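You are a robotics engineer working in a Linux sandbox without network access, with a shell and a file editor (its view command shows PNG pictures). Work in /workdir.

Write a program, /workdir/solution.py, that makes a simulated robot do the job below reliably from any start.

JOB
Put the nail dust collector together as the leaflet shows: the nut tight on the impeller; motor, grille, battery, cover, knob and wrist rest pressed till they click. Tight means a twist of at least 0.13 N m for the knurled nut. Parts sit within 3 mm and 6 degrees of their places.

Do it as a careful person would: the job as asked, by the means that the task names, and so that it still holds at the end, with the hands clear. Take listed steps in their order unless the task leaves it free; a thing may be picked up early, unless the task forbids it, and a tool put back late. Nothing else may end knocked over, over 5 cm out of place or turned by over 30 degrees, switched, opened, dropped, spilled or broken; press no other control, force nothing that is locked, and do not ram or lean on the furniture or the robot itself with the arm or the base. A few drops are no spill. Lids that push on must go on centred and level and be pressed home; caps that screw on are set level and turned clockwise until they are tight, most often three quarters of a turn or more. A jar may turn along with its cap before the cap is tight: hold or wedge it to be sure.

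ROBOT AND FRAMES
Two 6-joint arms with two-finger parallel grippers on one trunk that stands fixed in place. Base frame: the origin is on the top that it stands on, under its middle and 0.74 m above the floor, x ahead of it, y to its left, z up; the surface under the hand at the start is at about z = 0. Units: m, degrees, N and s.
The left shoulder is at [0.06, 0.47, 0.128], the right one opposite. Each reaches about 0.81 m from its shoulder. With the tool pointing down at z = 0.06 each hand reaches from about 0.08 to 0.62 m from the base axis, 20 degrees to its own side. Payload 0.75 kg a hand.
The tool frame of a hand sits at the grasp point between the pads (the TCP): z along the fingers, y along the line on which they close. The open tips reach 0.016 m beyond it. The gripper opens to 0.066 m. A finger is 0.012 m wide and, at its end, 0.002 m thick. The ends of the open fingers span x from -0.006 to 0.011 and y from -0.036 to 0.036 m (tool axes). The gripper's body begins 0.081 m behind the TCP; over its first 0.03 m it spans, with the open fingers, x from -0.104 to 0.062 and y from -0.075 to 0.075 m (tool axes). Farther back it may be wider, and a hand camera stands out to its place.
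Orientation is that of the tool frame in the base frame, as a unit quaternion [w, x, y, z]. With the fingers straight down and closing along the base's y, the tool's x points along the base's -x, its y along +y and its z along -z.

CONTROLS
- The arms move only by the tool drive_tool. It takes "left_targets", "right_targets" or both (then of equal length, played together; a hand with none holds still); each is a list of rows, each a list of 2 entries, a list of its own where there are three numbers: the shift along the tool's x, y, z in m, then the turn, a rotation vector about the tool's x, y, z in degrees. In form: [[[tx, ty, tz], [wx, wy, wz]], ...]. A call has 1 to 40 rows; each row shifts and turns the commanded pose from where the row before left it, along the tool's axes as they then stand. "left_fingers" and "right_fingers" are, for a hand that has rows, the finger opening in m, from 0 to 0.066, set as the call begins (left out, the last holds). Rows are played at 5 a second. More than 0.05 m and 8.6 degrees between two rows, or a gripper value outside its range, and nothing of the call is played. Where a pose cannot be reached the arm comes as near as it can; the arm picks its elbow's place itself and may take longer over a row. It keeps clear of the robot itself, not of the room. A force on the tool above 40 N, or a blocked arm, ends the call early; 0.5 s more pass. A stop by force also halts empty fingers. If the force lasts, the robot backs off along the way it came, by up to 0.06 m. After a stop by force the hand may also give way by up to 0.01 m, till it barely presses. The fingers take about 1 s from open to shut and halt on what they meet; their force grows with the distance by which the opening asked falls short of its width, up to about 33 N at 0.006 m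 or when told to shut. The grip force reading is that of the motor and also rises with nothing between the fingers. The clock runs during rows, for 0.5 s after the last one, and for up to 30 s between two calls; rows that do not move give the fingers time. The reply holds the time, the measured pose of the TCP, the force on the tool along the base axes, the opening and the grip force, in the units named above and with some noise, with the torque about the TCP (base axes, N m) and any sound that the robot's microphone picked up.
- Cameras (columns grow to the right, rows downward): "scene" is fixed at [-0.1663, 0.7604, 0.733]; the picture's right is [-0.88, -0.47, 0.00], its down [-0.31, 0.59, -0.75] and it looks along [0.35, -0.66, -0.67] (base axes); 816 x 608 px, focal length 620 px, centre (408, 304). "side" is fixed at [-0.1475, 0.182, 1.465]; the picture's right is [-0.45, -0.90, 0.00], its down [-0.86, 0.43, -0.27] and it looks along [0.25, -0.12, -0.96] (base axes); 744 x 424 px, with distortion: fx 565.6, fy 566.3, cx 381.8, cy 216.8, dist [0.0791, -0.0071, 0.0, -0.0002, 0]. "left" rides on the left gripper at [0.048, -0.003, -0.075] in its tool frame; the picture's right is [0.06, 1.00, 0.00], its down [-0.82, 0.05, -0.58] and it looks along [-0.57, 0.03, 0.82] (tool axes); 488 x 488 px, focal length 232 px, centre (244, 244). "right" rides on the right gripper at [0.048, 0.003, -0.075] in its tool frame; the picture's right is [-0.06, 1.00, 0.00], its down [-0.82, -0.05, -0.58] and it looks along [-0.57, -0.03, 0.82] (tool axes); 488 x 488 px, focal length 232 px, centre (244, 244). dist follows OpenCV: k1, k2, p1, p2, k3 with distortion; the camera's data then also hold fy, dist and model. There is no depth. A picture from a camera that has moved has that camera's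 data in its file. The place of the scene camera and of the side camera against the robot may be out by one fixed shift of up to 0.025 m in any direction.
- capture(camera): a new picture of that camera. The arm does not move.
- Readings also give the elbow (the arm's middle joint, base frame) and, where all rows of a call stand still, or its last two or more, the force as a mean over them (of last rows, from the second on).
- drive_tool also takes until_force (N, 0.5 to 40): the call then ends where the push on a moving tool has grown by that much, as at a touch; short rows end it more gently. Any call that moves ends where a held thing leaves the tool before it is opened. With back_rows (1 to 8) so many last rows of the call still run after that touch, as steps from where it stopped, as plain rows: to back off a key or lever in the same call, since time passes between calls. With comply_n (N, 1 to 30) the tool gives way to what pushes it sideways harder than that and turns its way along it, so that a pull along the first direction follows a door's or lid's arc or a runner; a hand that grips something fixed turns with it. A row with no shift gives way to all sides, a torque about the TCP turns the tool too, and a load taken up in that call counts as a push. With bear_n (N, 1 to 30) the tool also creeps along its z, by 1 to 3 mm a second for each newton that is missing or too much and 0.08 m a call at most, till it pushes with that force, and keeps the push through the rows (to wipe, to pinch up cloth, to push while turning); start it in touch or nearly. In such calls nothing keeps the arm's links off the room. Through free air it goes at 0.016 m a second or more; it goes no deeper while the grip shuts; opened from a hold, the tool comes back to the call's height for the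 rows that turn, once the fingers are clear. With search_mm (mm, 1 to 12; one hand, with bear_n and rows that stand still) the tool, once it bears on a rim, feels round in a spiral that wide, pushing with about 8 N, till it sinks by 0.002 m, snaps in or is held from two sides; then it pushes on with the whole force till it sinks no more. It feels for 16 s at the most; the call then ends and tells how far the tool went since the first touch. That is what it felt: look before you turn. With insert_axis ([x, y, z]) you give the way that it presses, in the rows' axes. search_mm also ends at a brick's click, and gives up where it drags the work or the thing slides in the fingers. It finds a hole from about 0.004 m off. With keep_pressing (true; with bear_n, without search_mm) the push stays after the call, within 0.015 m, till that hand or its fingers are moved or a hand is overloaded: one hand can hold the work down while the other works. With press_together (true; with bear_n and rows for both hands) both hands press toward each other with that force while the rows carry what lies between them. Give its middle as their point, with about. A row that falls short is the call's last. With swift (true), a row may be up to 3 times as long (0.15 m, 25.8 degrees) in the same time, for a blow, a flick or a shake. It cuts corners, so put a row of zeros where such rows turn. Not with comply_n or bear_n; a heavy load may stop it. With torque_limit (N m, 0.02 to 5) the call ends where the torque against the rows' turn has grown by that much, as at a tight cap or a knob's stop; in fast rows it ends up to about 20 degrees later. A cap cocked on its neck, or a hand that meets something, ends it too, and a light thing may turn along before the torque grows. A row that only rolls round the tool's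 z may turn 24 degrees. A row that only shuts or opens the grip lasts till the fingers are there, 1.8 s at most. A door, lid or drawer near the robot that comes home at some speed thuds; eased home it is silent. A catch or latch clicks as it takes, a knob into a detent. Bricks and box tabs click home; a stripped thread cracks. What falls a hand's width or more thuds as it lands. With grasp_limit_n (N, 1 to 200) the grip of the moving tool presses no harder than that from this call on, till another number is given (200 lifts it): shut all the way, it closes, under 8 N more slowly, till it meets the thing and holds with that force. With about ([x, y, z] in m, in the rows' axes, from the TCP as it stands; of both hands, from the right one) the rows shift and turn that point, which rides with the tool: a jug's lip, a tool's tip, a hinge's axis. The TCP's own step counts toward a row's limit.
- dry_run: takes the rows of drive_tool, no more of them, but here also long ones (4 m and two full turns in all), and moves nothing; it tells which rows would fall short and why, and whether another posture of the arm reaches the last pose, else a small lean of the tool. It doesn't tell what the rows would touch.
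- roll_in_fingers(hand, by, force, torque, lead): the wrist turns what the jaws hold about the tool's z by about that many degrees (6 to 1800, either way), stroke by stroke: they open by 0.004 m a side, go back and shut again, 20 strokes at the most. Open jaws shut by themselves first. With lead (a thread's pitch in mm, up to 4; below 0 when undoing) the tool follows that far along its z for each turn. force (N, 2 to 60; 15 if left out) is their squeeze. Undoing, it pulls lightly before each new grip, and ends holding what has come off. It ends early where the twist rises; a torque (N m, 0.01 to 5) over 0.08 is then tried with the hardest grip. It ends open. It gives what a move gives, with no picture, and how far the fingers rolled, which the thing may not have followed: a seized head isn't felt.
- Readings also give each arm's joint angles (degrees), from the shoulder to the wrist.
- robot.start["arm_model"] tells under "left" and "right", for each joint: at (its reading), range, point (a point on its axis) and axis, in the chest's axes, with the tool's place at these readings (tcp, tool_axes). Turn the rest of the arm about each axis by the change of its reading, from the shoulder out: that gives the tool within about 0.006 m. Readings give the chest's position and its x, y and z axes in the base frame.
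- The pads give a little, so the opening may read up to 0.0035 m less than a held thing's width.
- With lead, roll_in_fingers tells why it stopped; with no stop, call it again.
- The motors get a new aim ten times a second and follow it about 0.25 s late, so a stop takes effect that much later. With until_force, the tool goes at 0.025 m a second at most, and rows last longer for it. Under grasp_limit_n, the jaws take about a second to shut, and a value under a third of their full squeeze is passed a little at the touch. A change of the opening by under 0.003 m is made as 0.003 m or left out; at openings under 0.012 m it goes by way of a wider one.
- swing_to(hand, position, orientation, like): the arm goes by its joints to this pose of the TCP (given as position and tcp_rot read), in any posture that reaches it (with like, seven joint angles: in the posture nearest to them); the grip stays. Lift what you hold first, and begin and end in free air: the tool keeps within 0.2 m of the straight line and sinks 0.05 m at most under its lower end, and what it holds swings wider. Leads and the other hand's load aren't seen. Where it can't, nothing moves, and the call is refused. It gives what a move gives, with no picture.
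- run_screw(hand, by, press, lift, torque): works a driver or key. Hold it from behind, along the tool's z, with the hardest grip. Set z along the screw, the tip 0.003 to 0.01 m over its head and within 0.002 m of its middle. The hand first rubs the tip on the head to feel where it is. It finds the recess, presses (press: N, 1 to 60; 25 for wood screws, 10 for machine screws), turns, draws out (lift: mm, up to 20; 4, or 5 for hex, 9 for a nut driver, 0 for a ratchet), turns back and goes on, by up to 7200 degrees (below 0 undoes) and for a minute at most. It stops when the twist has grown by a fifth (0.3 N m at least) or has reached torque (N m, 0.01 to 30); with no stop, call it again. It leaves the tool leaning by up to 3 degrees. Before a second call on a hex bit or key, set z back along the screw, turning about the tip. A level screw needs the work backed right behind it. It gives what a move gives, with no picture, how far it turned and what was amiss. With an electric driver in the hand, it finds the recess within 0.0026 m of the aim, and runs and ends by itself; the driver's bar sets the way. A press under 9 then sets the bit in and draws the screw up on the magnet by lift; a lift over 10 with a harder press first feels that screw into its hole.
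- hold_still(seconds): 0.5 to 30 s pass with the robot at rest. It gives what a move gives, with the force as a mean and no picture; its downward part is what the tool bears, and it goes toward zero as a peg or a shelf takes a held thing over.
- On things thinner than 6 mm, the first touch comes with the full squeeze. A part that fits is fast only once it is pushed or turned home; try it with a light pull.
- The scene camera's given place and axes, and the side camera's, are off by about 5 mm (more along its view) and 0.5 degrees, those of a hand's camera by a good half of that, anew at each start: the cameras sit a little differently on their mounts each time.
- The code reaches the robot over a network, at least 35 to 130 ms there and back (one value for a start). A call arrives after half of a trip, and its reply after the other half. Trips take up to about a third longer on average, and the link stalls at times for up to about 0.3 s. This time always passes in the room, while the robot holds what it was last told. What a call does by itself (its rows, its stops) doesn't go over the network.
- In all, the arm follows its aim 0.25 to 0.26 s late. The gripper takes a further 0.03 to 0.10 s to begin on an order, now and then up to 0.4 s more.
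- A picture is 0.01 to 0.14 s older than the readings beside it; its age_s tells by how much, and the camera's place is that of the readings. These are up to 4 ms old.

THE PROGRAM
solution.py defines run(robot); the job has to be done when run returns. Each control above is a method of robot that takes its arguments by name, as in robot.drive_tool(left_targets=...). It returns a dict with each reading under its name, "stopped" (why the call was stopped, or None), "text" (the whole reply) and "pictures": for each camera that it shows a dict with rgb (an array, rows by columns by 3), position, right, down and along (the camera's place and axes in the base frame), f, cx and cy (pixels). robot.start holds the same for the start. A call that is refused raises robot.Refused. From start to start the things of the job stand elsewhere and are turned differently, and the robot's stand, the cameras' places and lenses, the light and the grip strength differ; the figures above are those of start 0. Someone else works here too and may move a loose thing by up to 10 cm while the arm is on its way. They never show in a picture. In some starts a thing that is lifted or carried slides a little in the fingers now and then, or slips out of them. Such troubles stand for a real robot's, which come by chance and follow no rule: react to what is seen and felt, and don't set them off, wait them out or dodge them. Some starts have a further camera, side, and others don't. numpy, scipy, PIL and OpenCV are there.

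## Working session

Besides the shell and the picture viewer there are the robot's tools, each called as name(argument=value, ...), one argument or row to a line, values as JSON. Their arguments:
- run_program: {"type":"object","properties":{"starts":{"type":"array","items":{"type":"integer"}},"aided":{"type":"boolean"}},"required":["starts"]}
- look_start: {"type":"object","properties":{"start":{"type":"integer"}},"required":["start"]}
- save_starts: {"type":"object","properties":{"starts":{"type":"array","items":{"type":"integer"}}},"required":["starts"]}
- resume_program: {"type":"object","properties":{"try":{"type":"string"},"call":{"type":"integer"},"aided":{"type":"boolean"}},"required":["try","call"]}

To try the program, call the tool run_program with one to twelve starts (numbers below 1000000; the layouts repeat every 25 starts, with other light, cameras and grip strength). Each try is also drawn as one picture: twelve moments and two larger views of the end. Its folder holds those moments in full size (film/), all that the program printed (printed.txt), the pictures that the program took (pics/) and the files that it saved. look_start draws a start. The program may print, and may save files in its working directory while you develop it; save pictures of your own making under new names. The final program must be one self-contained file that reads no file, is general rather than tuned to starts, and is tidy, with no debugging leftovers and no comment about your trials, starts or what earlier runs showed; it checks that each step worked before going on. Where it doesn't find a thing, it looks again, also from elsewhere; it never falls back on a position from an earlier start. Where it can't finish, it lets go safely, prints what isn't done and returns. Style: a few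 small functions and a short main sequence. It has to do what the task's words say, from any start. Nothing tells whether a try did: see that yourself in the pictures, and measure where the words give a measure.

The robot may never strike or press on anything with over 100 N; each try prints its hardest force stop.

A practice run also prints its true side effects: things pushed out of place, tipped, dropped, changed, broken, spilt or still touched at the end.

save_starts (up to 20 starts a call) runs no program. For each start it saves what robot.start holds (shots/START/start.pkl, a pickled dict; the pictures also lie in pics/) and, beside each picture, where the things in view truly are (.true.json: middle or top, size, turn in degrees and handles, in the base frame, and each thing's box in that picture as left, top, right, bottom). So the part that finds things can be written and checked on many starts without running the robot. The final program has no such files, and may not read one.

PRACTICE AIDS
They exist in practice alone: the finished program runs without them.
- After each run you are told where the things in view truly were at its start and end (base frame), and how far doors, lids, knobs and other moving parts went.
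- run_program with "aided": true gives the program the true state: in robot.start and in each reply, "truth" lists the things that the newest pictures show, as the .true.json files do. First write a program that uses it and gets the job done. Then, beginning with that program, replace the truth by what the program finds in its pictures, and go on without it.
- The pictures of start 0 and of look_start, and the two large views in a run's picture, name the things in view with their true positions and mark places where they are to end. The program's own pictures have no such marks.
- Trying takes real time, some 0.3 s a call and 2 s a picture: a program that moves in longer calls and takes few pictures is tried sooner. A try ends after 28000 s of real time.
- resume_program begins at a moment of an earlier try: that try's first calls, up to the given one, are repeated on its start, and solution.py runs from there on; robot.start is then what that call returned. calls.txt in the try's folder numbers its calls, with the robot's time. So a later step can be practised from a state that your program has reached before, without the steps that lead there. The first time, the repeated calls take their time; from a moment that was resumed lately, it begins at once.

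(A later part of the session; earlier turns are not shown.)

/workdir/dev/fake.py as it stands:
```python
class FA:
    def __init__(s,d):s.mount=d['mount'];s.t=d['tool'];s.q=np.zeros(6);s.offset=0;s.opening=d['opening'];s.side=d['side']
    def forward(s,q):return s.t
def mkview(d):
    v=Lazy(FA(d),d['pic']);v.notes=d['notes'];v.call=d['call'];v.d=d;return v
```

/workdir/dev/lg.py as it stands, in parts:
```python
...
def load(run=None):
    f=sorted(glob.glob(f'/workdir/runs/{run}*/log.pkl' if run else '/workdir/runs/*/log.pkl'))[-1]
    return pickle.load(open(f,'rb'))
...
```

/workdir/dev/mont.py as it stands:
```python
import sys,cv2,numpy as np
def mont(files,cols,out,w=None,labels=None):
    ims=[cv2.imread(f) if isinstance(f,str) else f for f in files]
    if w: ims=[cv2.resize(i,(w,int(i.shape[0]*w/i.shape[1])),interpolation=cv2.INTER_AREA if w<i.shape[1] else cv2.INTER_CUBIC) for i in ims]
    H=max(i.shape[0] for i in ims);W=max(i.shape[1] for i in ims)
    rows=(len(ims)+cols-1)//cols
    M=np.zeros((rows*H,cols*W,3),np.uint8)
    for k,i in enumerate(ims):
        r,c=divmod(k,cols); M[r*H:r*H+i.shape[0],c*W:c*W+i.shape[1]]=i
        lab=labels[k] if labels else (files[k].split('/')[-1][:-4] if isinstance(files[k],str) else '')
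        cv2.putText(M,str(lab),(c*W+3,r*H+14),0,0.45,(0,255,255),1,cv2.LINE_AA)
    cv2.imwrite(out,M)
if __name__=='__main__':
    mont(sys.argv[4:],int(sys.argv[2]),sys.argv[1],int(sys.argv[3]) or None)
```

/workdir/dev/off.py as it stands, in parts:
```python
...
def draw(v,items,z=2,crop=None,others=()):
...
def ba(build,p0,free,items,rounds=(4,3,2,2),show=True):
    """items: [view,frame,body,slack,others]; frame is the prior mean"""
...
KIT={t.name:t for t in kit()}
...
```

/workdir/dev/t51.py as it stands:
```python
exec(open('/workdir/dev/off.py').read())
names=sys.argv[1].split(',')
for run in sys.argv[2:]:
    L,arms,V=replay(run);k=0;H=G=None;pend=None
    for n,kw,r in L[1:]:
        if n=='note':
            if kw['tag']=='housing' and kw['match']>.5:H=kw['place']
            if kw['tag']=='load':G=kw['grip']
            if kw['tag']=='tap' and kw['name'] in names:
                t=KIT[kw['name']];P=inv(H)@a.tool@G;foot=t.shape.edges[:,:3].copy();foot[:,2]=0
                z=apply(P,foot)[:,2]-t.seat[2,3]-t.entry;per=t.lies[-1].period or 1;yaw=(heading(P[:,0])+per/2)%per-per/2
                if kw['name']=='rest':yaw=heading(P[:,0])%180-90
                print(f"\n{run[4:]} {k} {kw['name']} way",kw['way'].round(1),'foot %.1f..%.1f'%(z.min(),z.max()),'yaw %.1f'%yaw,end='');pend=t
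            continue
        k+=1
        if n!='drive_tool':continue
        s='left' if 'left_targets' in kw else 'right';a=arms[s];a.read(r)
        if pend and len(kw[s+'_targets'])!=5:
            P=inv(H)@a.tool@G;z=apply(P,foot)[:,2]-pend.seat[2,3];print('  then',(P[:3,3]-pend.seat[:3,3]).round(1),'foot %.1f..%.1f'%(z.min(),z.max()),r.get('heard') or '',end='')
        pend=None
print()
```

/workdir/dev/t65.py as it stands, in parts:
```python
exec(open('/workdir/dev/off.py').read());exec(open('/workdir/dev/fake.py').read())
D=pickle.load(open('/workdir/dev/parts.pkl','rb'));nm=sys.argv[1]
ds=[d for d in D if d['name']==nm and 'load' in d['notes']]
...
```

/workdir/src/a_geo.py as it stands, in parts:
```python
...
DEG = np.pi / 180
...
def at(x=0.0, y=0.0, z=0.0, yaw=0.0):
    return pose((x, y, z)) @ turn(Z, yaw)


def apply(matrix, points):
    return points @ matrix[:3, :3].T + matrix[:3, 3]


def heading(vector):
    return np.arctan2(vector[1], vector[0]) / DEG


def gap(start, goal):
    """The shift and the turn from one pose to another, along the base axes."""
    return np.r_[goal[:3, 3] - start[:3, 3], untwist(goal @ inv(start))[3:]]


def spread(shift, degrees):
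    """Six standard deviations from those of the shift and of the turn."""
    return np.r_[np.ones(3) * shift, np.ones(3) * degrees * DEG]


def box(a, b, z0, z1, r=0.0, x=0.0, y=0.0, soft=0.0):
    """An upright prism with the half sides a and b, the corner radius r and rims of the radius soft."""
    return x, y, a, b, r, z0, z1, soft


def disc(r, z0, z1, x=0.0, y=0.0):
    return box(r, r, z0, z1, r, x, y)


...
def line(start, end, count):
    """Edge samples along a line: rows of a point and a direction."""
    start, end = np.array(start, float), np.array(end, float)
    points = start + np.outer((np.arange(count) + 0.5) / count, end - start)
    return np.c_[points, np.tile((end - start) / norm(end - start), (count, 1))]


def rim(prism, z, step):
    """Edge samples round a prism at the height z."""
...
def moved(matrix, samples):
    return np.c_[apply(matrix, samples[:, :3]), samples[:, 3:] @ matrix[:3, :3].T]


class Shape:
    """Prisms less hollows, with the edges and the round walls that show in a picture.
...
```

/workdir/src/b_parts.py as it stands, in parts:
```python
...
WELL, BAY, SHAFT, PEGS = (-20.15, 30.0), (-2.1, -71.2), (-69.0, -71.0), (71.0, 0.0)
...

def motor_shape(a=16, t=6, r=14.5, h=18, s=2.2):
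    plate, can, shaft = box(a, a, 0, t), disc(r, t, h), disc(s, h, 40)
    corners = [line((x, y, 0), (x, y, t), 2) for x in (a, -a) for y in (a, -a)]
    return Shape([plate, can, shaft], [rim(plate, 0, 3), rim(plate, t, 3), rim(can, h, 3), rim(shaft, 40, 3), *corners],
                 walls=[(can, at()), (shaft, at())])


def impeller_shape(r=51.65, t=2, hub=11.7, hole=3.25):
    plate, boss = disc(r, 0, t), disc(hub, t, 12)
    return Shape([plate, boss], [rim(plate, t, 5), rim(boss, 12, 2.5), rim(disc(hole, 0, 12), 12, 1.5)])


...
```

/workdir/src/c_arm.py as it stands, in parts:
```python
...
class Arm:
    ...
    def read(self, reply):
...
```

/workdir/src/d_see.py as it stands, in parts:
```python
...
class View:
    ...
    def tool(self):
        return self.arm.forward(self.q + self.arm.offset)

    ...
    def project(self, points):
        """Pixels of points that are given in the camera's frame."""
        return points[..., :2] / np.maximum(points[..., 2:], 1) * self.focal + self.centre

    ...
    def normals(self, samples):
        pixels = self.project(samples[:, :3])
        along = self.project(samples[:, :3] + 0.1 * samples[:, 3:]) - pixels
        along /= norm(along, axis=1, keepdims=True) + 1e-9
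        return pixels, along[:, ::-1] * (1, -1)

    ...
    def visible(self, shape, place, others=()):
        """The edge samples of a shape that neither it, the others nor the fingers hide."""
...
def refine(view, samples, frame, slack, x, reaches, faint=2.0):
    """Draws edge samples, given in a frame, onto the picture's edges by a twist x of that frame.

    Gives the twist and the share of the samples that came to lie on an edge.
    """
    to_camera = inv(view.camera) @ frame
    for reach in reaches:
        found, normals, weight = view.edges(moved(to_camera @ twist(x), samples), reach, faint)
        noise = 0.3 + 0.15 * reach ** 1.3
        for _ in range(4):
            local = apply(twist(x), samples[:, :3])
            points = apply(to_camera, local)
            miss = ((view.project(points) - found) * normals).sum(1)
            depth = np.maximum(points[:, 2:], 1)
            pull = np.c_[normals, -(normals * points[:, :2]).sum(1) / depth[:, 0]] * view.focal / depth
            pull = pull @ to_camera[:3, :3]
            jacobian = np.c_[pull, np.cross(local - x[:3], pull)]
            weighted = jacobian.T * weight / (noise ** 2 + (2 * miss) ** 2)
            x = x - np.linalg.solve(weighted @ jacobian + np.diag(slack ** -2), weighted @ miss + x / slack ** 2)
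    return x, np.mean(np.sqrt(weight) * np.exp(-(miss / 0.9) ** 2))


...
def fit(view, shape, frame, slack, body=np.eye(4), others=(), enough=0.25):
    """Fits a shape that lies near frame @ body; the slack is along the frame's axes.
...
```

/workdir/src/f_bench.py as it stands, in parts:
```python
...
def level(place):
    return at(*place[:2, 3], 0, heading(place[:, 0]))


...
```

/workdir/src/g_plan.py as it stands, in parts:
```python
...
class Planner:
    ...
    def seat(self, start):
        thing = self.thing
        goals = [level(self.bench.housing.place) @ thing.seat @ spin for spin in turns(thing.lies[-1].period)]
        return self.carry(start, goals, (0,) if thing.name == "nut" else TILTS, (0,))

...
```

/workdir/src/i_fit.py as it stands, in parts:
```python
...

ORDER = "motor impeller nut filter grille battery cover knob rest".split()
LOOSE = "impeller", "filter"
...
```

View /workdir/dev/m.png

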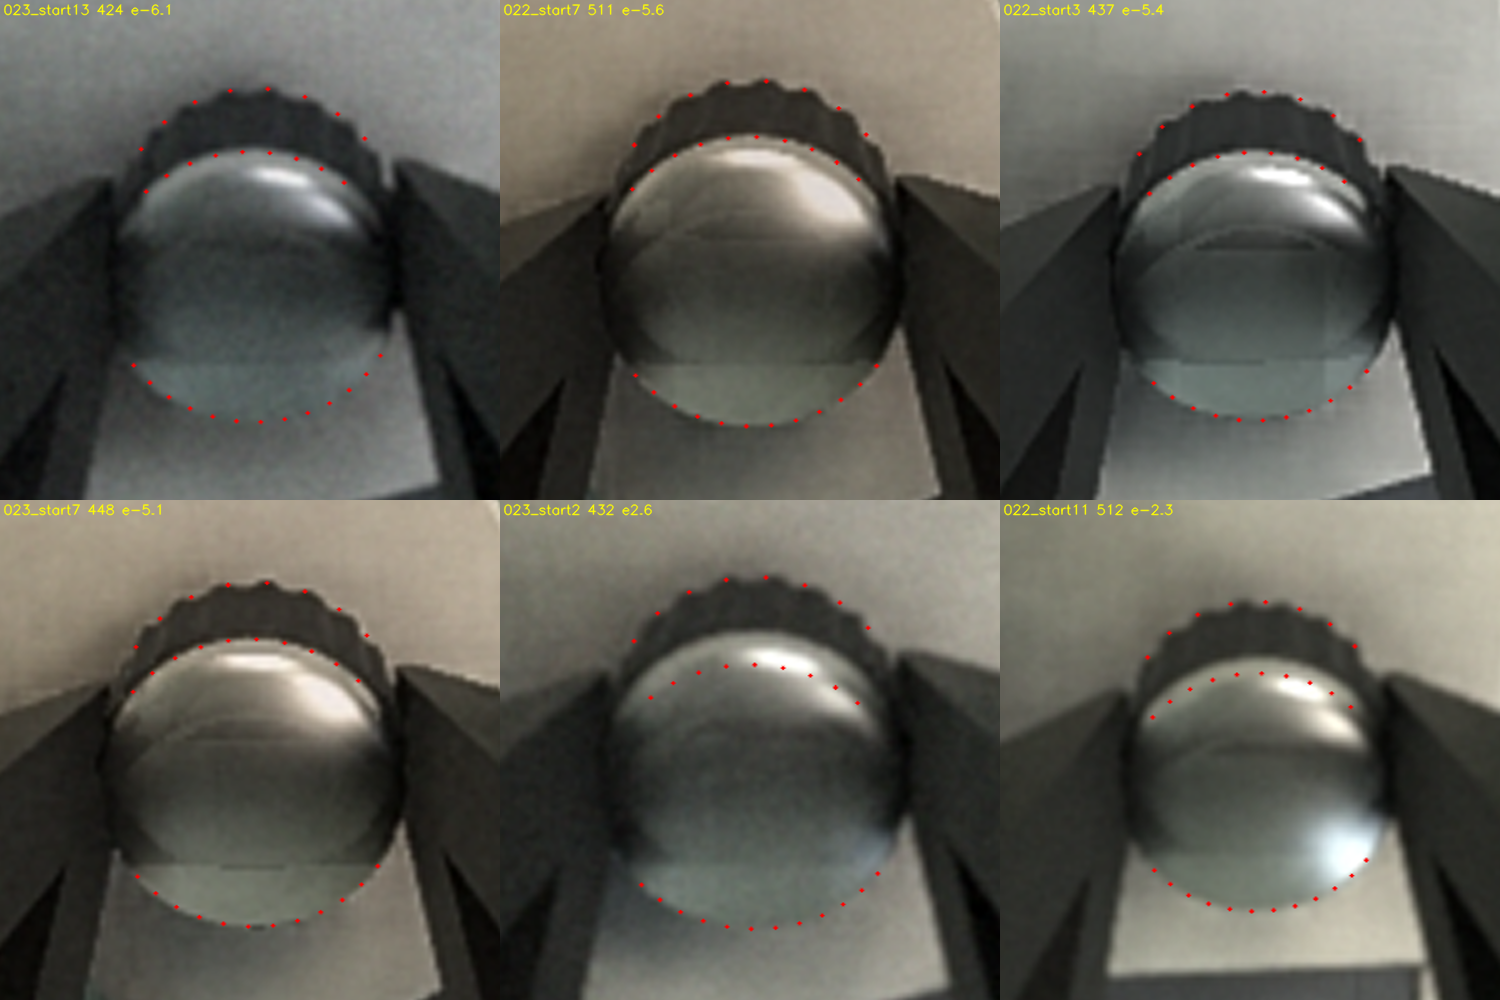

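```bash
cd /workdir && python dev/t51.py impeller,filter,battery,cover,knob,rest 023_start{1,2,3,6,7,13,14} 022_start{3,4,5,7,9,11} | sort -k3,3 -s | cut -c1-140; for r in runs/02[23]_*; do echo $r $(grep -o "p 18; p 27; p 35" $r/printed.txt | wc -l); done | tr '\n' ';'; grep -h -o -E "^(motor|grille|battery|cover|knob|rest) .*" runs/02[123]_*/printed.txt | grep -v via | sed -E 's/ [lr] .*(tap|in) \[[^]]*\];//' | cut -c1-40 | sort | uniq -c
```

```text
start1 468 battery way [ -0.7  -0.5 -10.5] foot -10.8..-10.3 yaw -0.0  then [ 0.1 -0.   2.5] foot 2.2..2.9 
start2 371 battery way [-1.3 -0.3 -5.5] foot -6.0..-5.0 yaw -0.0  then [-0.5 -0.1  4.3] foot 4.1..4.5 
start3 374 battery way [-0.9 -0.1 -6.2] foot -6.9..-5.5 yaw 0.1  then [0.4 0.5 5.9] foot 5.5..6.3 
start7 394 battery way [-1.5  0.  -5.1] foot -5.7..-4.5 yaw -0.1  then [-0.5  0.   3. ] foot 2.7..3.4 
start13 370 battery way [-0.7 -0.3 -6.6] foot -7.0..-6.1 yaw -0.2  then [-0.1 -0.   3.6] foot 3.2..4.0 
start14 395 battery way [-0.7  0.4 -4.8] foot -5.5..-4.1 yaw -0.1  then [-0.6  0.3  6.6] foot 6.2..7.0 
start3 367 battery way [ 0.2 -0.3 -5.9] foot -6.2..-5.7 yaw 0.2  then [1.1 0.1 7.4] foot 7.1..7.7 
start4 400 battery way [-1.4  0.3 -6.8] foot -7.3..-6.3 yaw -0.1  then [-1.   0.3  3.7] foot 3.4..4.1 
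start5 455 battery way [ 0.6 -0.5 -6.9] foot -7.4..-6.5 yaw -0.2  then [1.5 0.1 5.3] foot 5.0..5.7 
start7 454 battery way [-1.3 -0.6 -5.8] foot -6.8..-4.8 yaw 0.0  then [-0.1 -0.3  2.2] foot 1.4..3.0 
start9 390 battery way [-1.7 -0.3 -4.9] foot -5.6..-4.3 yaw 0.1  then [-0.8  0.4  5.8] foot 5.5..6.0 
start11 434 battery way [-0.7 -0.2 -7.6] foot -8.1..-7.1 yaw -0.2  then [-0.   0.   3.3] foot 3.0..3.7 
start1 499 cover way [-0.4 -0.5 -7.5] foot -8.9..-6.1 yaw 0.2  then [-0.1  0.2  1.1] foot -0.4..2.6 
start2 394 cover way [-0.3 -0.6 -5.8] foot -6.4..-5.2 yaw -0.1  then [-0.3  0.   0.4] foot -0.2..1.0 
start3 402 cover way [ 0.6  0.2 -5.3] foot -5.8..-4.8 yaw 0.0  then [0.7 0.9 1.2] foot 0.8..1.6 
start7 418 cover way [-1.   0.3 -6.5] foot -7.0..-6.0 yaw -0.2  then [-0.   0.6  1.1] foot 0.7..1.4 
start13 393 cover way [-0.7  0.  -5.6] foot -6.0..-5.3 yaw -0.0  then [-0.4  0.3  1.1] foot 1.0..1.3 
start14 428 cover way [-0.2 -0.5 -5.8] foot -6.1..-5.6 yaw -0.0  then [0.1 0.6 0.5] foot 0.4..0.5 
start3 396 cover way [-0.2 -0.3 -5. ] foot -5.4..-4.7 yaw -0.2  then [0.3 0.7 1.2] foot 0.9..1.4 
start4 429 cover way [-0.6 -0.2 -7.8] foot -9.4..-6.2 yaw -0.4  then [-0.2  0.2  1.3] foot -0.2..2.8 
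start5 487 cover way [-0.1  0.6 -5.9] foot -6.4..-5.5 yaw -0.2  then [0.3 0.5 0.7] foot 0.2..1.2 
start7 483 cover way [-0.6 -0.2 -7.1] foot -7.5..-6.6 yaw -0.3  then [-0.2  0.4  0.5] foot 0.1..0.9 
start9 423 cover way [-0.4 -0.5 -7. ] foot -7.4..-6.6 yaw 0.3  then [0.1 0.3 0.9] foot 0.7..1.0 
start11 480 cover way [-0.1 -0.8 -6.4] foot -6.8..-5.9 yaw -0.1  then [ 0.3 -0.2  0.4] foot 0.1..0.7 
start1 308 filter way [ 0.4 -1.1 -3. ] foot -3.5..-2.5 yaw 0.2  then [ 0.5 -1.1  0.2] foot -0.3..0.7 
start2 295 filter way [-0.3  0.6 -7.2] foot -9.1..-5.2 yaw 0.0  then [ 0.3  0.6 -1. ] foot -3.1..1.1 
start3 306 filter way [-0.4  0.8 -4.8] foot -8.4..-1.2 yaw -0.1  then [-0.2  0.3 -0.3] foot -3.9..3.2 
start6 350 filter way [-0.2  0.5 -5.7] foot -6.4..-5.0 yaw -0.2  then [ 0.1 -0.2 -0.1] foot -1.0..0.7 
start7 307 filter way [-0.2 -0.8 -4.7] foot -7.3..-2.1 yaw 0.5  then [ 0.3 -0.1 -0.5] foot -2.9..2.0 
start13 315 filter way [-0.1  0.5 -8.1] foot -9.6..-6.6 yaw 0.0  then [ 0.5 -0.2 -1.1] foot -2.8..0.6 
start14 330 filter way [-0.3  0.3 -7.2] foot -8.5..-5.8 yaw -0.0  then [ 0.1 -0.5 -0.9] foot -2.0..0.2 
start3 307 filter way [-0.3  0.8 -5.4] foot -9.8..-1.1 yaw -0.2  then [-0.3  0.7 -0.9] foot -5.3..3.5 
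start4 336 filter way [-0.2  0.6 -6.4] foot -7.2..-5.5 yaw 0.0  then [ 0.1 -0.  -1.1] foot -2.1..-0.1 
start5 334 filter way [-0.  -2.2 -5.3] foot -10.3..-0.3 yaw -0.1  then [ 0.7 -3.8  6.4] foot 0.7..12.0 
start5 386 filter way [-0.4 -0.2 -6.3] foot -6.6..-6.0 yaw -0.1  then [-0.1 -0.4 -1.2] foot -1.5..-0.8 
start7 358 filter way [ 0.3 -0.5 -6.6] foot -7.8..-5.4 yaw 0.3  then [ 0.5 -0.5 -1.7] foot -3.1..-0.3 
start9 318 filter way [ 0.6 -0.1  0.4] foot -0.5..1.3 yaw 2.7
start9 327 filter way [-1.8 -0.5 -6.3] foot -7.9..-4.6 yaw 0.2  then [-1.6 -1.1  1.1] foot -0.9..3.2 
start11 306 filter way [-0.9  1.1 -1.1] foot -2.7..0.4 yaw 0.4
start11 314 filter way [ 1.  -1.  -2.9] foot -6.3..0.5 yaw -0.8  then [ 1.  -1.8  7.7] foot 3.9..11.6 
start1 121 impeller way [-0.4  0.9 -6.4] foot -7.2..-5.7 yaw 0.0  then [-0.1  0.4 -1. ] foot -1.6..-0.3 
start2 136 impeller way [-0.1  0.9 -7.1] foot -7.6..-6.5 yaw -0.0  then [-0.   0.5 -1.6] foot -2.2..-1.1 
start3 136 impeller way [-0.5  0.8 -7.4] foot -7.8..-6.9 yaw -0.3  then [ 0.2 -0.2 -0.7] foot -1.1..-0.3 
start6 180 impeller way [-0.7  0.5 -6.8] foot -7.9..-5.8 yaw 0.2  then [ 0.   0.2 -0.9] foot -2.0..0.1 
start7 128 impeller way [-0.3  1.  -4.4] foot -4.4..-4.3 yaw 0.2  then [0.1 0.1 0.1] foot -0.1..0.3 
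start13 128 impeller way [ 0.   0.9 -6.2] foot -6.5..-5.8 yaw -0.1  then [ 0.1  0.3 -0.8] foot -1.3..-0.4 
start14 128 impeller way [ 0.5  0.2 -6.3] foot -7.0..-5.5 yaw -0.4  then [ 0.3  0.1 -1.4] foot -2.2..-0.7 
start3 118 impeller way [-0.4  0.9 -7.9] foot -8.3..-7.5 yaw 0.0  then [ 0.6  0.2 -1.6] foot -1.9..-1.4 
start4 148 impeller way [-0.5  0.9 -8.1] foot -8.8..-7.4 yaw 0.0  then [-0.7  0.  -1.1] foot -1.7..-0.6 
start5 119 impeller way [ 0.4  0.2 -5.1] foot -5.6..-4.5 yaw -0.1  then [ 0.1  0.4 -1.1] foot -2.0..-0.3 
start7 121 impeller way [-0.1 -0.5 -4.6] foot -5.1..-4.2 yaw 0.0  then [ 0.5 -0.8 10. ] foot 9.3..10.6 
start9 134 impeller way [-0.3  0.9 -8.3] foot -8.7..-7.9 yaw -0.1  then [ 0.2 -0.  -1.3] foot -1.6..-1.0 
start11 137 impeller way [-0.2  0.7 -7.1] foot -8.0..-6.2 yaw -0.1  then [ 0.3 -0.  -1.6] foot -2.5..-0.7 
start1 525 knob way [ 0.4 -0.7 -6.6] foot -6.7..-6.4 yaw 0.2  then [ 0.2 -0.   0.4] foot 0.3..0.6 
start2 432 knob way [-0.1 -0.2 -7.8] foot -9.0..-6.7 yaw -0.2  then [-0.1  0.4  0.3] foot -0.9..1.4 
start3 435 knob way [-0.6 -0.6 -3.3] foot -3.4..-3.3 yaw -0.3  then [-0.1  0.1  0.7] foot 0.6..0.8 
start7 448 knob way [-0.1 -0.1 -6.4] foot -6.6..-6.2 yaw -0.0  then [-0.   0.1  1.9] foot 1.7..2.1 
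start13 424 knob way [-0.2 -0.  -6.7] foot -6.9..-6.5 yaw -0.1  then [-0.   0.1  1.9] foot 1.7..2.1 
start14 465 knob way [-0.9 -1.9 -2.6] foot -3.1..-2.1 yaw 0.0  then [ 0.  -0.1  0.8] foot 0.3..1.3 
start3 437 knob way [ 0.3 -0.2 -5. ] foot -5.1..-4.9 yaw 0.0  then [-0.  -0.3  2.4] foot 2.3..2.5 
start4 456 knob way [-0.1 -0.5 -8.3] foot -8.5..-8.0 yaw 0.2  then [ 0.1 -0.2  2.3] foot 2.1..2.4 
start5 520 knob way [ 0.1  0.  -6.2] foot -6.6..-5.9 yaw -0.1  then [0.5 0.7 1.5] foot 1.1..1.8 
start7 511 knob way [-0.1 -0.2 -6.6] foot -6.9..-6.3 yaw -0.2  then [0.1 0.  2.1] foot 1.8..2.4 
start9 453 knob way [ 0.1  0.1 -6.9] foot -7.1..-6.8 yaw -0.2  then [0.5 0.6 0.5] foot 0.3..0.6 
start11 512 knob way [-0.4 -1.2 -2.4] foot -2.5..-2.3 yaw 0.2  then [0.  0.2 0.3] foot 0.1..0.4 
start1 556 rest way [-0.3 -1.3 -7.7] foot -8.7..-6.7 yaw -0.1  then [ 0.4 -0.4  0.2] foot -1.1..1.4 
start2 464 rest way [-0.7  0.  -5.5] foot -6.1..-4.8 yaw -0.0  then [-0.5  0.7  0.1] foot -0.1..0.4 
start3 464 rest way [ 0.2 -0.4 -2.5] foot -2.6..-2.3 yaw 0.3  then [ 1.1 -0.4  8. ] foot 7.4..8.5 
start3 473 rest way [-0.1  1.5 -0.8] foot -1.0..-0.7 yaw 0.2
start3 483 rest way [ 0.   0.1 -0.9] foot -1.0..-0.7 yaw 0.2
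start3 494 rest way [-0.4  1.  -0.9] foot -1.1..-0.7 yaw 0.3
start7 480 rest way [ 0.  -0.2 -2.1] foot -3.1..-1.1 yaw 0.2  then [2.2 1.3 4.1] foot 2.5..5.7 
start13 459 rest way [-0.4 -0.5 -6. ] foot -6.6..-5.4 yaw 0.0  then [0.1 0.3 0.4] foot -0.1..0.9 
start14 503 rest way [-0.3 -0.6 -7.7] foot -8.9..-6.6 yaw 0.4  then [-0.1 -0.   1. ] foot -0.1..2.1 
start3 467 rest way [-0.7  0.8 -3.2] foot -3.8..-2.6 yaw 0.3  then [-0.1  0.7  1.9] foot 1.2..2.6 
start4 481 rest way [-0.1  0.1  0. ] foot -0.4..0.5 yaw 0.1
start4 489 rest way [0.1 0.  0.2] foot -0.5..1.0 yaw 0.1
start4 497 rest way [-0.4 -0.4  0.2] foot -0.4..0.8 yaw 0.1
start4 504 rest way [0.1 1.2 0.2] foot -0.5..0.8 yaw 0.1
start5 545 rest way [-0.1  0.7 -2.6] foot -2.7..-2.6 yaw -0.1  then [0.  1.7 0.6] foot 0.4..0.8 
start7 540 rest way [-0.3 -1.2  0.1] foot -0.6..0.8 yaw 0.2
start7 551 rest way [-1.8  0.7 -7. ] foot -7.2..-6.7 yaw 0.2  then [-0.7  0.7  1.9] foot 1.7..2.1 
start9 483 rest way [ 1.4  1.5 -1.2] foot -1.7..-0.7 yaw -0.0
start9 490 rest way [ 0.2 -0.1 -0.6] foot -0.8..-0.3 yaw 0.2
start9 496 rest way [-0.7  0.3 -0.7] foot -1.3..-0.1 yaw -0.0
start9 516 rest way [-0.5 -1.2 -0.9] foot -1.5..-0.3 yaw 0.1
start11 538 rest way [-0.3 -0.7 -0. ] foot -0.7..0.6 yaw 0.1
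start11 555 rest way [ 0.  -0.1  0.3] foot -0.2..0.8 yaw 0.1
start11 567 rest way [-0.2  1.4 -0.1] foot -0.8..0.7 yaw -0.0
start11 574 rest way [-0.6  1.   0.3] foot -0.3..0.8 yaw -0.1
runs/022_start11 4;runs/022_start3 5;runs/022_start4 0;runs/022_start5 10;runs/022_start7 13;runs/022_start9 0;runs/023_start1 0;runs/023_start13 0;runs/023_start14 1;runs/023_start2 0;runs/023_start3 2;runs/023_start6 5;runs/023_start7 5;runs/023_start8 4;      1 battery p 12 8; p 19 20; seen [-0.5 0.4 
      1 battery p 12 8; seen [-1.3 0.2 0.2] 2 0.
      9 battery p 18;  snap; 
      1 battery p 18; p 27;  snap; 
      1 battery p 18; p 27; p 35; seen [-0.3 0.2
      1 battery p 18; snap ; 
      1 cover p 12 13; p 19 19; seen [-0.2 0.1 0
      1 cover p 12 14; p 19 22; seen [0.5 0. -0.
     12 cover p 18;  snap; 
      1 cover r 1.5  867; Trouble with the cover
      1 grille l 0.1  771; Trouble with the gril
      1 grille l 0.3  766; Trouble with the gril
      1 grille p 12 12; p 19 20; p 26 24; seen [
      1 grille p 12 12; p 19 21; p 26 27; p 33 3
      1 grille p 18; p 27; p 35; seen [0.3 -3.3 
      1 grille p 18; p 27; p 35; seen [0.6 -3.2 
      9 grille p 18; p 27; snap ; 
      2 grille p 18; p 27; thudsnap ; 
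      1 knob p 12 12; p 19 18; seen [0. -0.1 0.8
      1 knob p 12 14; p 19 20; seen [-0.2 -0.2 1
      9 knob p 18;  snap; 
      3 knob p 18; p 27;  snap; 
      1 motor l 4.5  189; Trouble with the motor
      1 motor p 12 11; p 19 16; seen [-0.7 1.2 2
      1 motor p 12 12; p 19 19; p 26 28; p 33 34
      1 motor p 12 12; p 19 21; Trouble with the
      1 motor p 12 13; p 19 20; seen [0.6 -0.9 0
      1 motor p 12 14; p 19 21; seen [0.8 -0.9 0
      9 motor p 18;  snap; 
      1 motor p 18; p 27;  snap; 
      1 motor p 18; p 27; p 35; seen [-0.7 0.8 3
      3 motor p 18; snap ; 
      1 motor r 4.4  187; Trouble with the motor
      1 rest p 12 11; p 19 19; seen [-1. -0.4 1.
      1 rest p 12 14; p 19 23; seen [-0.8 0.1 -0
      2 rest p 18;  snap; 
      6 rest p 18; p 27;  snap; 
      1 rest p 18; p 27; p 35; seen [2.9 0.1 1.8
      3 rest p 18; p 27; search;  snap; 
```

```bash
cd /workdir && python - <<'E'
import re
p='/workdir/src/b_parts.py';s=open(p).read()
old=s[s.index('def motor_shape'):s.index('def impeller_shape')]
new='''def motor_shape(a=16, t=5):
    plate, can, lid, shaft = box(a, a, 0, t), disc(14.8, t, 16.4), disc(14, 16.4, 17.8), disc(3, 17.8, 39.4)
    edges = [rim(plate, 0, 3), rim(plate, t, 3), rim(can, t, 4), rim(can, 16.4, 3), rim(lid, 17.8, 3), rim(shaft, 17.8, 2.4),
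             rim(disc(2.2, 0, 0), 39.4, 2), *(line((x, y, 0), (x, y, t), 2) for x in (a, -a) for y in (a, -a))]
    return Shape([plate, can, lid, shaft], edges, walls=[(can, at()), (shaft, at())])


'''
open(p,'w').write(s.replace(old,new))
E
cat > dev/t66.py <<'E'
exec(open('/workdir/dev/off.py').read());exec(open('/workdir/dev/fake.py').read())
from scipy.linalg import eigh
D=pickle.load(open('/workdir/dev/parts.pkl','rb'))
def share(v,shape,P):
    S=v.visible(shape,P)
    if len(S)<12:return 0,0
    C=inv(v.camera)@P;f,n,w=v.edges(moved(C,S),2,2.);miss=((v.project(apply(C,S[:,:3]))-f)*n).sum(1);g=np.sqrt(w)*np.exp(-(miss/.9)**2)
    return g.mean(),eigh(n.T*g@n,n.T@n)[0][0]
R={}
for d in D:
    n=d['notes']
    if d['name']=='motor':continue
    for k in('measure','load','after'):
        if k in n and n[k]['match']>.33:
            P=d['tool']@n[k]['grip'] if k=='load' else n[k]['place']
            R.setdefault((d['name'],k),[]).append((*share(mkview(d),KIT[d['name']].shape,P),d['run'],d['call']))
for k,r in sorted(R.items()):
    a=np.array([x[:2] for x in r]);o=np.argsort(a[:,1]/a[:,0])[:4]
    print(k,len(r),'ratio',np.percentile(a[:,1]/a[:,0],[0,10,50]),[f'{r[i][2][1:]}:{r[i][3]} {a[i,0]:.2f} {a[i,1]:.2f}' for i in o if a[i,1]/a[i,0]<.6])
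a=[x for k in(('rest','measure'),('rest','load'),('rest','after')) for x in R[k] if x[1]/x[0]<.7]
for x in a:print('%.2f %.2f'%x[:2],*x[2:])
E
python dev/t66.py
```

```text
('battery', 'after') 1 ratio [0.81 0.81 0.81] []
('battery', 'load') 72 ratio [0.77 0.87 0.94] []
('battery', 'measure') 36 ratio [0.72 0.82 0.91] []
('cover', 'load') 72 ratio [0.55 0.86 0.94] ['22_start11:462 0.57 0.32']
('cover', 'measure') 37 ratio [0.85 0.87 0.95] []
('filter', 'after') 14 ratio [0.73 0.79 0.92] []
('filter', 'load') 93 ratio [0.84 0.91 0.95] []
('filter', 'measure') 45 ratio [0.89 0.92 0.97] []
('grille', 'after') 4 ratio [0.94 0.94 0.94] []
('grille', 'load') 99 ratio [0.81 0.87 0.92] []
('grille', 'measure') 45 ratio [0.84 0.88 0.94] []
('impeller', 'after') 13 ratio [0.93 0.94 0.95] []
('impeller', 'load') 78 ratio [0.86 0.89 0.94] []
('impeller', 'measure') 39 ratio [0.91 0.94 0.97] []
('knob', 'load') 72 ratio [0.62 0.8  0.92] []
('knob', 'measure') 36 ratio [0.67 0.73 0.83] []
('nut', 'after') 1 ratio [0.9 0.9 0.9] []
('nut', 'load') 129 ratio [0.77 0.85 0.91] []
('nut', 'measure') 51 ratio [0.86 0.91 0.96] []
('rest', 'after') 3 ratio [0.03 0.03 0.04] ['23_start7:500 0.37 0.01', '23_start7:488 0.42 0.02', '23_start7:517 0.68 0.04']
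('rest', 'load') 112 ratio [0.08 0.11 0.39] ['23_start7:480 0.55 0.05', '23_start7:468 0.49 0.04', '23_start7:466 0.61 0.05', '23_start7:478 0.53 0.05']
('rest', 'measure') 36 ratio [0.02 0.08 0.44] ['23_start7:457 0.62 0.02', '23_start7:459 0.66 0.04', '22_start7:520 0.81 0.06', '22_start11:518 0.82 0.06']
0.82 0.06 022_start11 518
0.81 0.07 022_start11 520
0.79 0.28 022_start11 522
0.88 0.55 022_start3 445
0.84 0.14 022_start4 462
0.82 0.14 022_start4 464
0.75 0.22 022_start4 467
0.82 0.15 022_start5 526
0.80 0.19 022_start5 528
0.75 0.26 022_start5 530
0.83 0.07 022_start7 518
0.81 0.06 022_start7 520
0.74 0.08 022_start7 524
0.83 0.14 022_start9 459
0.82 0.19 022_start9 461
0.76 0.25 022_start9 465
0.85 0.45 023_start3 443
0.76 0.53 023_start3 446
0.62 0.02 023_start7 457
0.66 0.04 023_start7 459
0.62 0.06 023_start7 464
0.76 0.17 022_start11 524
0.55 0.07 022_start11 526
0.64 0.07 022_start11 528
0.70 0.08 022_start11 532
0.71 0.08 022_start11 536
0.69 0.08 022_start11 538
0.69 0.08 022_start11 540
0.68 0.09 022_start11 553
0.65 0.08 022_start11 555
0.70 0.09 022_start11 557
0.71 0.09 022_start11 565
0.70 0.09 022_start11 567
0.70 0.09 022_start11 569
0.64 0.08 022_start11 571
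0.69 0.09 022_start11 574
0.75 0.20 022_start4 469
0.49 0.18 022_start4 471
0.68 0.25 022_start4 473
0.71 0.26 022_start4 475
0.72 0.25 022_start4 479
0.72 0.26 022_start4 481
0.72 0.26 022_start4 483
0.71 0.25 022_start4 487
0.71 0.26 022_start4 489
0.73 0.27 022_start4 491
0.71 0.27 022_start4 495
0.72 0.27 022_start4 497
0.72 0.27 022_start4 499
0.73 0.27 022_start4 502
0.72 0.28 022_start4 504
0.76 0.25 022_start5 532
0.67 0.27 022_start5 534
0.71 0.29 022_start5 536
0.73 0.28 022_start5 538
0.74 0.28 022_start5 543
0.75 0.28 022_start5 545
0.75 0.07 022_start7 526
0.63 0.07 022_start7 528
0.68 0.07 022_start7 530
0.67 0.07 022_start7 532
0.69 0.08 022_start7 538
0.53 0.06 022_start7 540
0.52 0.06 022_start7 542
0.56 0.06 022_start7 546
0.57 0.06 022_start7 551
0.78 0.24 022_start9 467
0.67 0.22 022_start9 469
0.68 0.26 022_start9 471
0.73 0.28 022_start9 473
0.73 0.27 022_start9 481
0.68 0.27 022_start9 483
0.62 0.25 022_start9 485
0.73 0.26 022_start9 488
0.72 0.28 022_start9 490
0.74 0.30 022_start9 492
0.73 0.30 022_start9 494
0.74 0.30 022_start9 496
0.75 0.31 022_start9 498
0.73 0.28 022_start9 511
0.73 0.29 022_start9 516
0.61 0.05 023_start7 466
0.49 0.04 023_start7 468
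0.54 0.05 023_start7 470
0.51 0.05 023_start7 472
0.53 0.05 023_start7 478
0.55 0.05 023_start7 480
0.42 0.02 023_start7 488
0.37 0.01 023_start7 500
0.68 0.04 023_start7 517
```

```bash
cd /workdir && cat > dev/t67.py <<'E'
exec(open('/workdir/dev/off.py').read());exec(open('/workdir/dev/fake.py').read())
from scipy.linalg import eigh
D=pickle.load(open('/workdir/dev/parts.pkl','rb'))
def share(v,shape,P,oth):
    S=v.visible(shape,P,oth)
    if len(S)<12:return 0,0,0,0
    C=inv(v.camera)@P;f,n,w=v.edges(moved(C,S),2,2.);miss=((v.project(apply(C,S[:,:3]))-f)*n).sum(1);g=np.sqrt(w)*np.exp(-(miss/.9)**2)
    return g.mean(),eigh(n.T*g@n,n.T@n)[0][0],len(S),np.linalg.eigvalsh(n.T@n)[0]
R=[];order="motor impeller nut filter grille battery cover knob rest".split()
for d in D:
    n=d['notes']
    if 'housing' in n and n['housing']['match']>.5:
        H=n['housing']['place'];oth=[(KIT[k].shape,H@KIT[k].seat) for k in order[:order.index(d['name'])]]
        if 'load' in n:oth.append((KIT[d['name']].shape,d['tool']@n['load']['grip']))
        R.append((*share(mkview(d),KIT['housing'].shape,H,oth),d['run'],d['call'],d['name']))
R.sort(key=lambda r:r[1]/r[0])
for r in R[:12]:print('%.2f %.2f %d %.1f'%r[:4],*r[4:])
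print(len(R))
for d in D:
    if d['name']=='rest' and d['run'].startswith('023') and d['run'][-1]!='7':
        n=d['notes'];P=d['tool']@n['load']['grip'] if 'load' in n else n['measure']['place'];print('%.2f %.2f %d %.0f'%share(mkview(d),KIT['rest'].shape,P,()),end=' | ')
E
python dev/t67.py
```

```text
0.55 0.27 62 22.0 023_start6 107 motor
0.56 0.30 61 22.0 023_start6 122 motor
0.61 0.35 69 23.0 023_start6 117 motor
0.59 0.34 60 20.4 023_start6 109 motor
0.62 0.39 63 22.7 023_start6 93 motor
0.62 0.40 63 22.9 023_start6 124 motor
0.56 0.36 70 25.7 023_start2 106 motor
0.62 0.41 73 28.1 023_start6 128 motor
0.60 0.41 70 24.4 022_start11 93 motor
0.72 0.49 86 34.5 022_start5 114 impeller
0.56 0.39 64 21.9 023_start7 97 motor
0.75 0.52 81 34.7 023_start14 116 impeller
436
0.97 0.96 64 11 | 0.98 0.98 63 12 | 0.91 0.89 57 12 | 0.96 0.95 51 12 | 0.86 0.82 49 12 | 0.84 0.81 52 12 | 0.88 0.85 53 12 | 0.89 0.87 53 12 | 0.87 0.84 53 12 | 0.97 0.94 65 11 | 0.95 0.84 64 12 | 0.88 0.77 59 12 | 0.93 0.83 53 12 | 0.82 0.76 53 12 | 0.72 0.67 54 12 | 0.82 0.80 53 12 | 0.83 0.80 54 12 | 0.78 0.76 54 12 | 0.96 0.96 69 12 | 0.90 0.87 69 15 | 0.83 0.78 61 19 | 0.86 0.81 54 18 | 0.71 0.69 55 18 | 0.88 0.81 55 19 | 0.90 0.85 55 19 | 0.88 0.85 55 19 | 0.89 0.85 56 19 | 0.97 0.92 65 11 | 0.96 0.85 62 12 | 0.79 0.65 58 12 | 0.87 0.66 52 12 | 0.71 0.56 50 12 | 0.78 0.75 52 12 | 0.83 0.82 52 12 | 0.85 0.84 51 12 | 0.80 0.77 52 12 | 0.95 0.82 74 13 | 0.85 0.45 70 16 | 0.76 0.53 59 20 | 0.80 0.66 55 19 | 0.85 0.82 53 19 | 0.91 0.89 53 19 | 0.90 0.87 53 19 | 0.92 0.90 53 19 | 0.92 0.89 53 19 | 0.92 0.90 53 19 | 0.92 0.90 53 19 | 0.93 0.91 53 19 | 0.93 0.91 53 19 | 0.93 0.91 53 19 | 0.93 0.90 53 19 | 0.93 0.91 53 19 | 0.92 0.89 53 19 | 0.93 0.90 53 19 | 0.86 0.79 54 18 | 
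```

```bash
cd /workdir && python - <<'E'
p='/workdir/src/d_see.py';s=open(p).read()
s=s.replace('''    Gives the twist and the share of the samples that came to lie on an edge.
''','''    Gives the twist and the share of the samples that came to lie on an edge; less if the edges of one direction miss.
''')
s=s.replace('''    return x, np.mean(np.sqrt(weight) * np.exp(-(miss / 0.9) ** 2))
''','''    hits = np.sqrt(weight) * np.exp(-(miss / 0.9) ** 2)
    worst = np.linalg.eigvals(np.linalg.solve(normals.T @ normals + 0.01 * np.eye(2), normals.T * hits @ normals)).real.min()
    return x, min(hits.mean(), 2 * worst)
''')
open(p,'w').write(s)
E
cat > dev/t68.py <<'E'
exec(open('/workdir/dev/off.py').read());exec(open('/workdir/dev/fake.py').read())
D=pickle.load(open('/workdir/dev/parts.pkl','rb'));nm=sys.argv[1];T=KIT[nm];shape=T.shape
def sim(anchor,verb=False):
  out=[];tl=[]
  for run in sorted({d['run'] for d in D if d['name']==nm and 'pick' in d['notes']}):
    ds=[d for d in D if d['run']==run and d['name']==nm];k=max(i for i,d in enumerate(ds) if 'pick' in d['notes'])
    P=level(ds[k-2]['notes']['measure']['prior'])
    for d,(sh,dg) in zip(ds[k-2:k+1],((4,4),(2,2),(1.5,1.5))):P,m=fit(mkview(d),shape,at(z=P[2,3])@level(P),spread((sh,sh,sh/2),(.3,.3,dg)))
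    G=inv(ds[k]['tool'])@P;A=G=at(0,-apply(G,T.grip*Z)[1],0)@G;H=None;j=0
    for d in ds[k+1:]:
        n=d['notes']
        if 'load' not in n:continue
        v=mkview(d);frame=v.tool@at(2.5,0,12);body=inv(frame)@v.tool@A;j+=1
        place,m=fit(v,shape,frame,spread((1.5,.4,1.5),(.6,1.5,1.5)),body);re=False
        if m<.6:
            w=fit(v,shape,frame,spread((3,.5,3),(1,4,3)),inv(frame)@v.tool@G)
            if w[1]>m+.1:(place,m),re=w,True
        G=inv(v.tool)@place
        if not anchor or re or j<=anchor:A=G
        tl.append(np.arccos(min(1,place[2,2]))/DEG-d['truth']['tilt'])
        if 'housing' in n and n['housing']['match']>.5:H=n['housing']['place']
        if 'tap' in n:
            h=d['all']['housing'];c=np.array(d['truth']['centre'])*1e3-np.array(h['centre'])*1e3
            est=apply(place,d['truth']['size'][2]*500*Z)-apply(level(H),41*Z)-H[2,3]*Z;S=apply(H,T.seat[:3,3])-apply(at(z=H[2,3])@level(H),T.seat[:3,3]);est=est-S
            R=at(yaw=heading(v.tool[:,0]))[:3,:3];e=R.T@(est-c);out.append(e)
            if verb:print(run,d['call'],e,'m%.2f'%m,re,'old way',n['tap']['way'],'new',gap(H@T.seat@at(z=T.entry),place)[:3])
  o=np.array(out);print('anchor',anchor,'err(tool x,y,z) mean',o.mean(0),'sd',o.std(0),'tilt',np.percentile(tl,[0,10,50,90,100]))
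sim(0);sim(1,len(sys.argv)>2);sim(2)
E
python dev/t68.py motor v; python dev/t68.py knob
```

```text
anchor 0 err(tool x,y,z) mean [-0.53  0.05 -1.33] sd [0.44 0.38 0.56] tilt [-1.32 -0.69  0.21  0.85  1.42]
022_start11 102 [-0.53  0.26 -1.99] m0.47 False old way [ 1.54  0.9  -6.58] new [-0.23  0.17 -4.98]
022_start3 89 [-0.73  0.21 -1.03] m0.54 False old way [-0.17 -1.54 -5.18] new [-0.27 -0.53 -3.02]
022_start4 92 [-0.9  -0.31 -0.82] m0.76 False old way [-0.37 -0.95 -1.6 ] new [-0.15 -1.56  0.2 ]
022_start4 100 [-0.42 -0.57 -0.6 ] m0.75 False old way [ 0.11 -0.57 -1.34] new [ 0.27 -1.13  0.4 ]
022_start4 107 [ 0.15 -0.3  -0.94] m0.71 False old way [-0.61  0.3  -1.67] new [-0.43 -0.54  0.07]
022_start4 117 [-0.73 -0.56 -1.  ] m0.66 False old way [-0.01 -0.02 -2.3 ] new [ 0.12 -0.41 -0.97]
022_start5 88 [-0.67  0.2  -1.23] m0.64 False old way [ 0.65  0.1  -3.15] new [-0.   -1.08 -1.18]
022_start7 89 [0.15 0.04 0.72] m0.61 False old way [-0.55 -0.39 -3.13] new [-0.5  -0.64 -2.23]
022_start9 104 [ 0.09  0.45 -0.07] m0.55 False old way [ 0.52 -0.33 -3.44] new [ 0.03 -1.26 -1.83]
023_start1 88 [-0.35  0.05 -1.8 ] m0.54 False old way [-0.84 -0.52 -2.54] new [-0.7  -0.67 -0.79]
023_start13 101 [-0.91 -0.52 -2.28] m0.50 False old way [-0.53  0.61 -7.54] new [ 0.34  0.15 -5.27]
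023_start14 97 [ 0.47  0.06 -0.69] m0.54 False old way [ 0.45 -0.03 -4.03] new [-0.04  0.36 -2.64]
023_start2 106 [-0.32  0.22 -1.62] m0.46 False old way [-0.74  0.32 -5.28] new [-0.1   0.06 -3.62]
023_start3 95 [ 0.09 -0.17 -0.3 ] m0.56 False old way [-0.13  0.3  -1.84] new [-0.11  0.63 -0.29]
023_start3 110 [-0.55  0.13 -1.28] m0.52 False old way [-0.97  1.9  -4.33] new [ 0.21 -0.46 -4.26]
023_start6 107 [-0.99  0.14 -0.89] m0.58 False old way [-0.96 -1.12  1.03] new [-0.16  2.39 -0.86]
023_start6 122 [-1.37  1.04 -1.68] m0.60 False old way [-0.61 -1.62  2.67] new [ 0.8   3.06 -0.68]
023_start6 140 [-0.43  0.4  -1.95] m0.59 False old way [ 0.67  1.36 -6.46] new [-0.25  0.1  -4.95]
023_start7 97 [-0.94 -0.11 -1.6 ] m0.61 False old way [-0.8  -0.66 -2.46] new [-0.84 -0.99 -0.6 ]
023_start8 90 [-1.13  0.14 -2.31] m0.58 False old way [-0.39 -1.12 -3.34] new [-0.17 -1.55 -2.27]
anchor 1 err(tool x,y,z) mean [-0.5   0.04 -1.17] sd [0.48 0.38 0.75] tilt [-1.26 -0.66  0.2   0.84  1.38]
anchor 2 err(tool x,y,z) mean [-0.48  0.06 -1.15] sd [0.53 0.39 0.77] tilt [-1.43 -0.61  0.25  0.83  1.37]
anchor 0 err(tool x,y,z) mean [-0.21 -0.04 -0.04] sd [0.73 0.9  0.61] tilt [-6.   -1.44  0.54  1.96  4.08]
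anchor 1 err(tool x,y,z) mean [-0.42 -0.05 -0.45] sd [0.68 0.87 0.61] tilt [-6.19 -1.    0.43  1.54  3.33]
anchor 2 err(tool x,y,z) mean [-0.2  -0.03 -0.14] sd [0.7  0.84 0.65] tilt [-6.28 -1.34  0.43  1.64  3.33]
```

```bash
cd /workdir && cat > dev/t69.py <<'E'
exec(open('/workdir/dev/off.py').read());exec(open('/workdir/dev/fake.py').read())
D=pickle.load(open('/workdir/dev/parts.pkl','rb'))
def ring(r,z,n,x=WELL[0],y=WELL[1]):
    w=np.arange(n)*2*np.pi/n;return np.c_[x+r*np.cos(w),y+r*np.sin(w),z+0*w,-np.sin(w),np.cos(w),0*w]
def build(rt,zt,rf,zf,a,zs,wx,wy):
    body, bay = box(95, 105, 3, 69, 7.5), box(35.7, 19.7, 40, 99, 0, *BAY)
    recess, tray = box(67.2, 67.2, 61, 99, 0, *WELL), box(63.2, 63.2, zt, 99, 0, *WELL)
    well, seat = disc(max(rt,rf), zf, 99, wx,wy), box(a, a, 5, 99, 0, wx,wy)
    edges = [rim(body, 69, 7), rim(body, 3, 14), rim(recess, 69, 9), rim(bay, 69, 7),ring(rt,zt,36,wx,wy),ring(rf,zf,36,wx,wy),rim(seat, zs, 6.1)]
    return Shape([body], edges, [recess, tray, well, seat, bay])
items=[]
for d in D:
    n=d['notes']
    if d['name']=='motor' and 'housing' in n and 'load' in n and n['housing']['match']>.5:
        c=at(*WELL,60);H=n['housing']['place']
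        items.append([mkview(d),level(H)@c,inv(c),spread((2.5,2.5,.6),(.4,.4,1.5)),[(KIT['motor'].shape,d['tool']@n['load']['grip'])]])
print(len(items))
p0=dict(rt=57.8,zt=45.6,rf=57.8,zf=11.5,a=16.7,zs=11.5,wx=WELL[0],wy=WELL[1])
p,P=ba(build,p0,list(p0),items,rounds=(3,2,2,1.5,1.5))
print(np.percentile([x[2,3] for x in P],[10,50,90]))
sh=build(**p)
mont([draw(it[0],[(sh,x)],2,None,it[4]) for it,x in list(zip(items,P))[2::9]][:4],2,'/workdir/dev/m.png',760)
E
python dev/t69.py
```

```text
74
74 rt=57.89(0.03) zt=46.22(0.04) rf=57.91(0.03) zf=11.96(0.07) a=16.86(0.03) zs=10.27(0.20) wx=-20.07(0.03) wy=30.09(0.03) match [0.69 0.74 0.84]
[-0.05  0.23  0.74]
```

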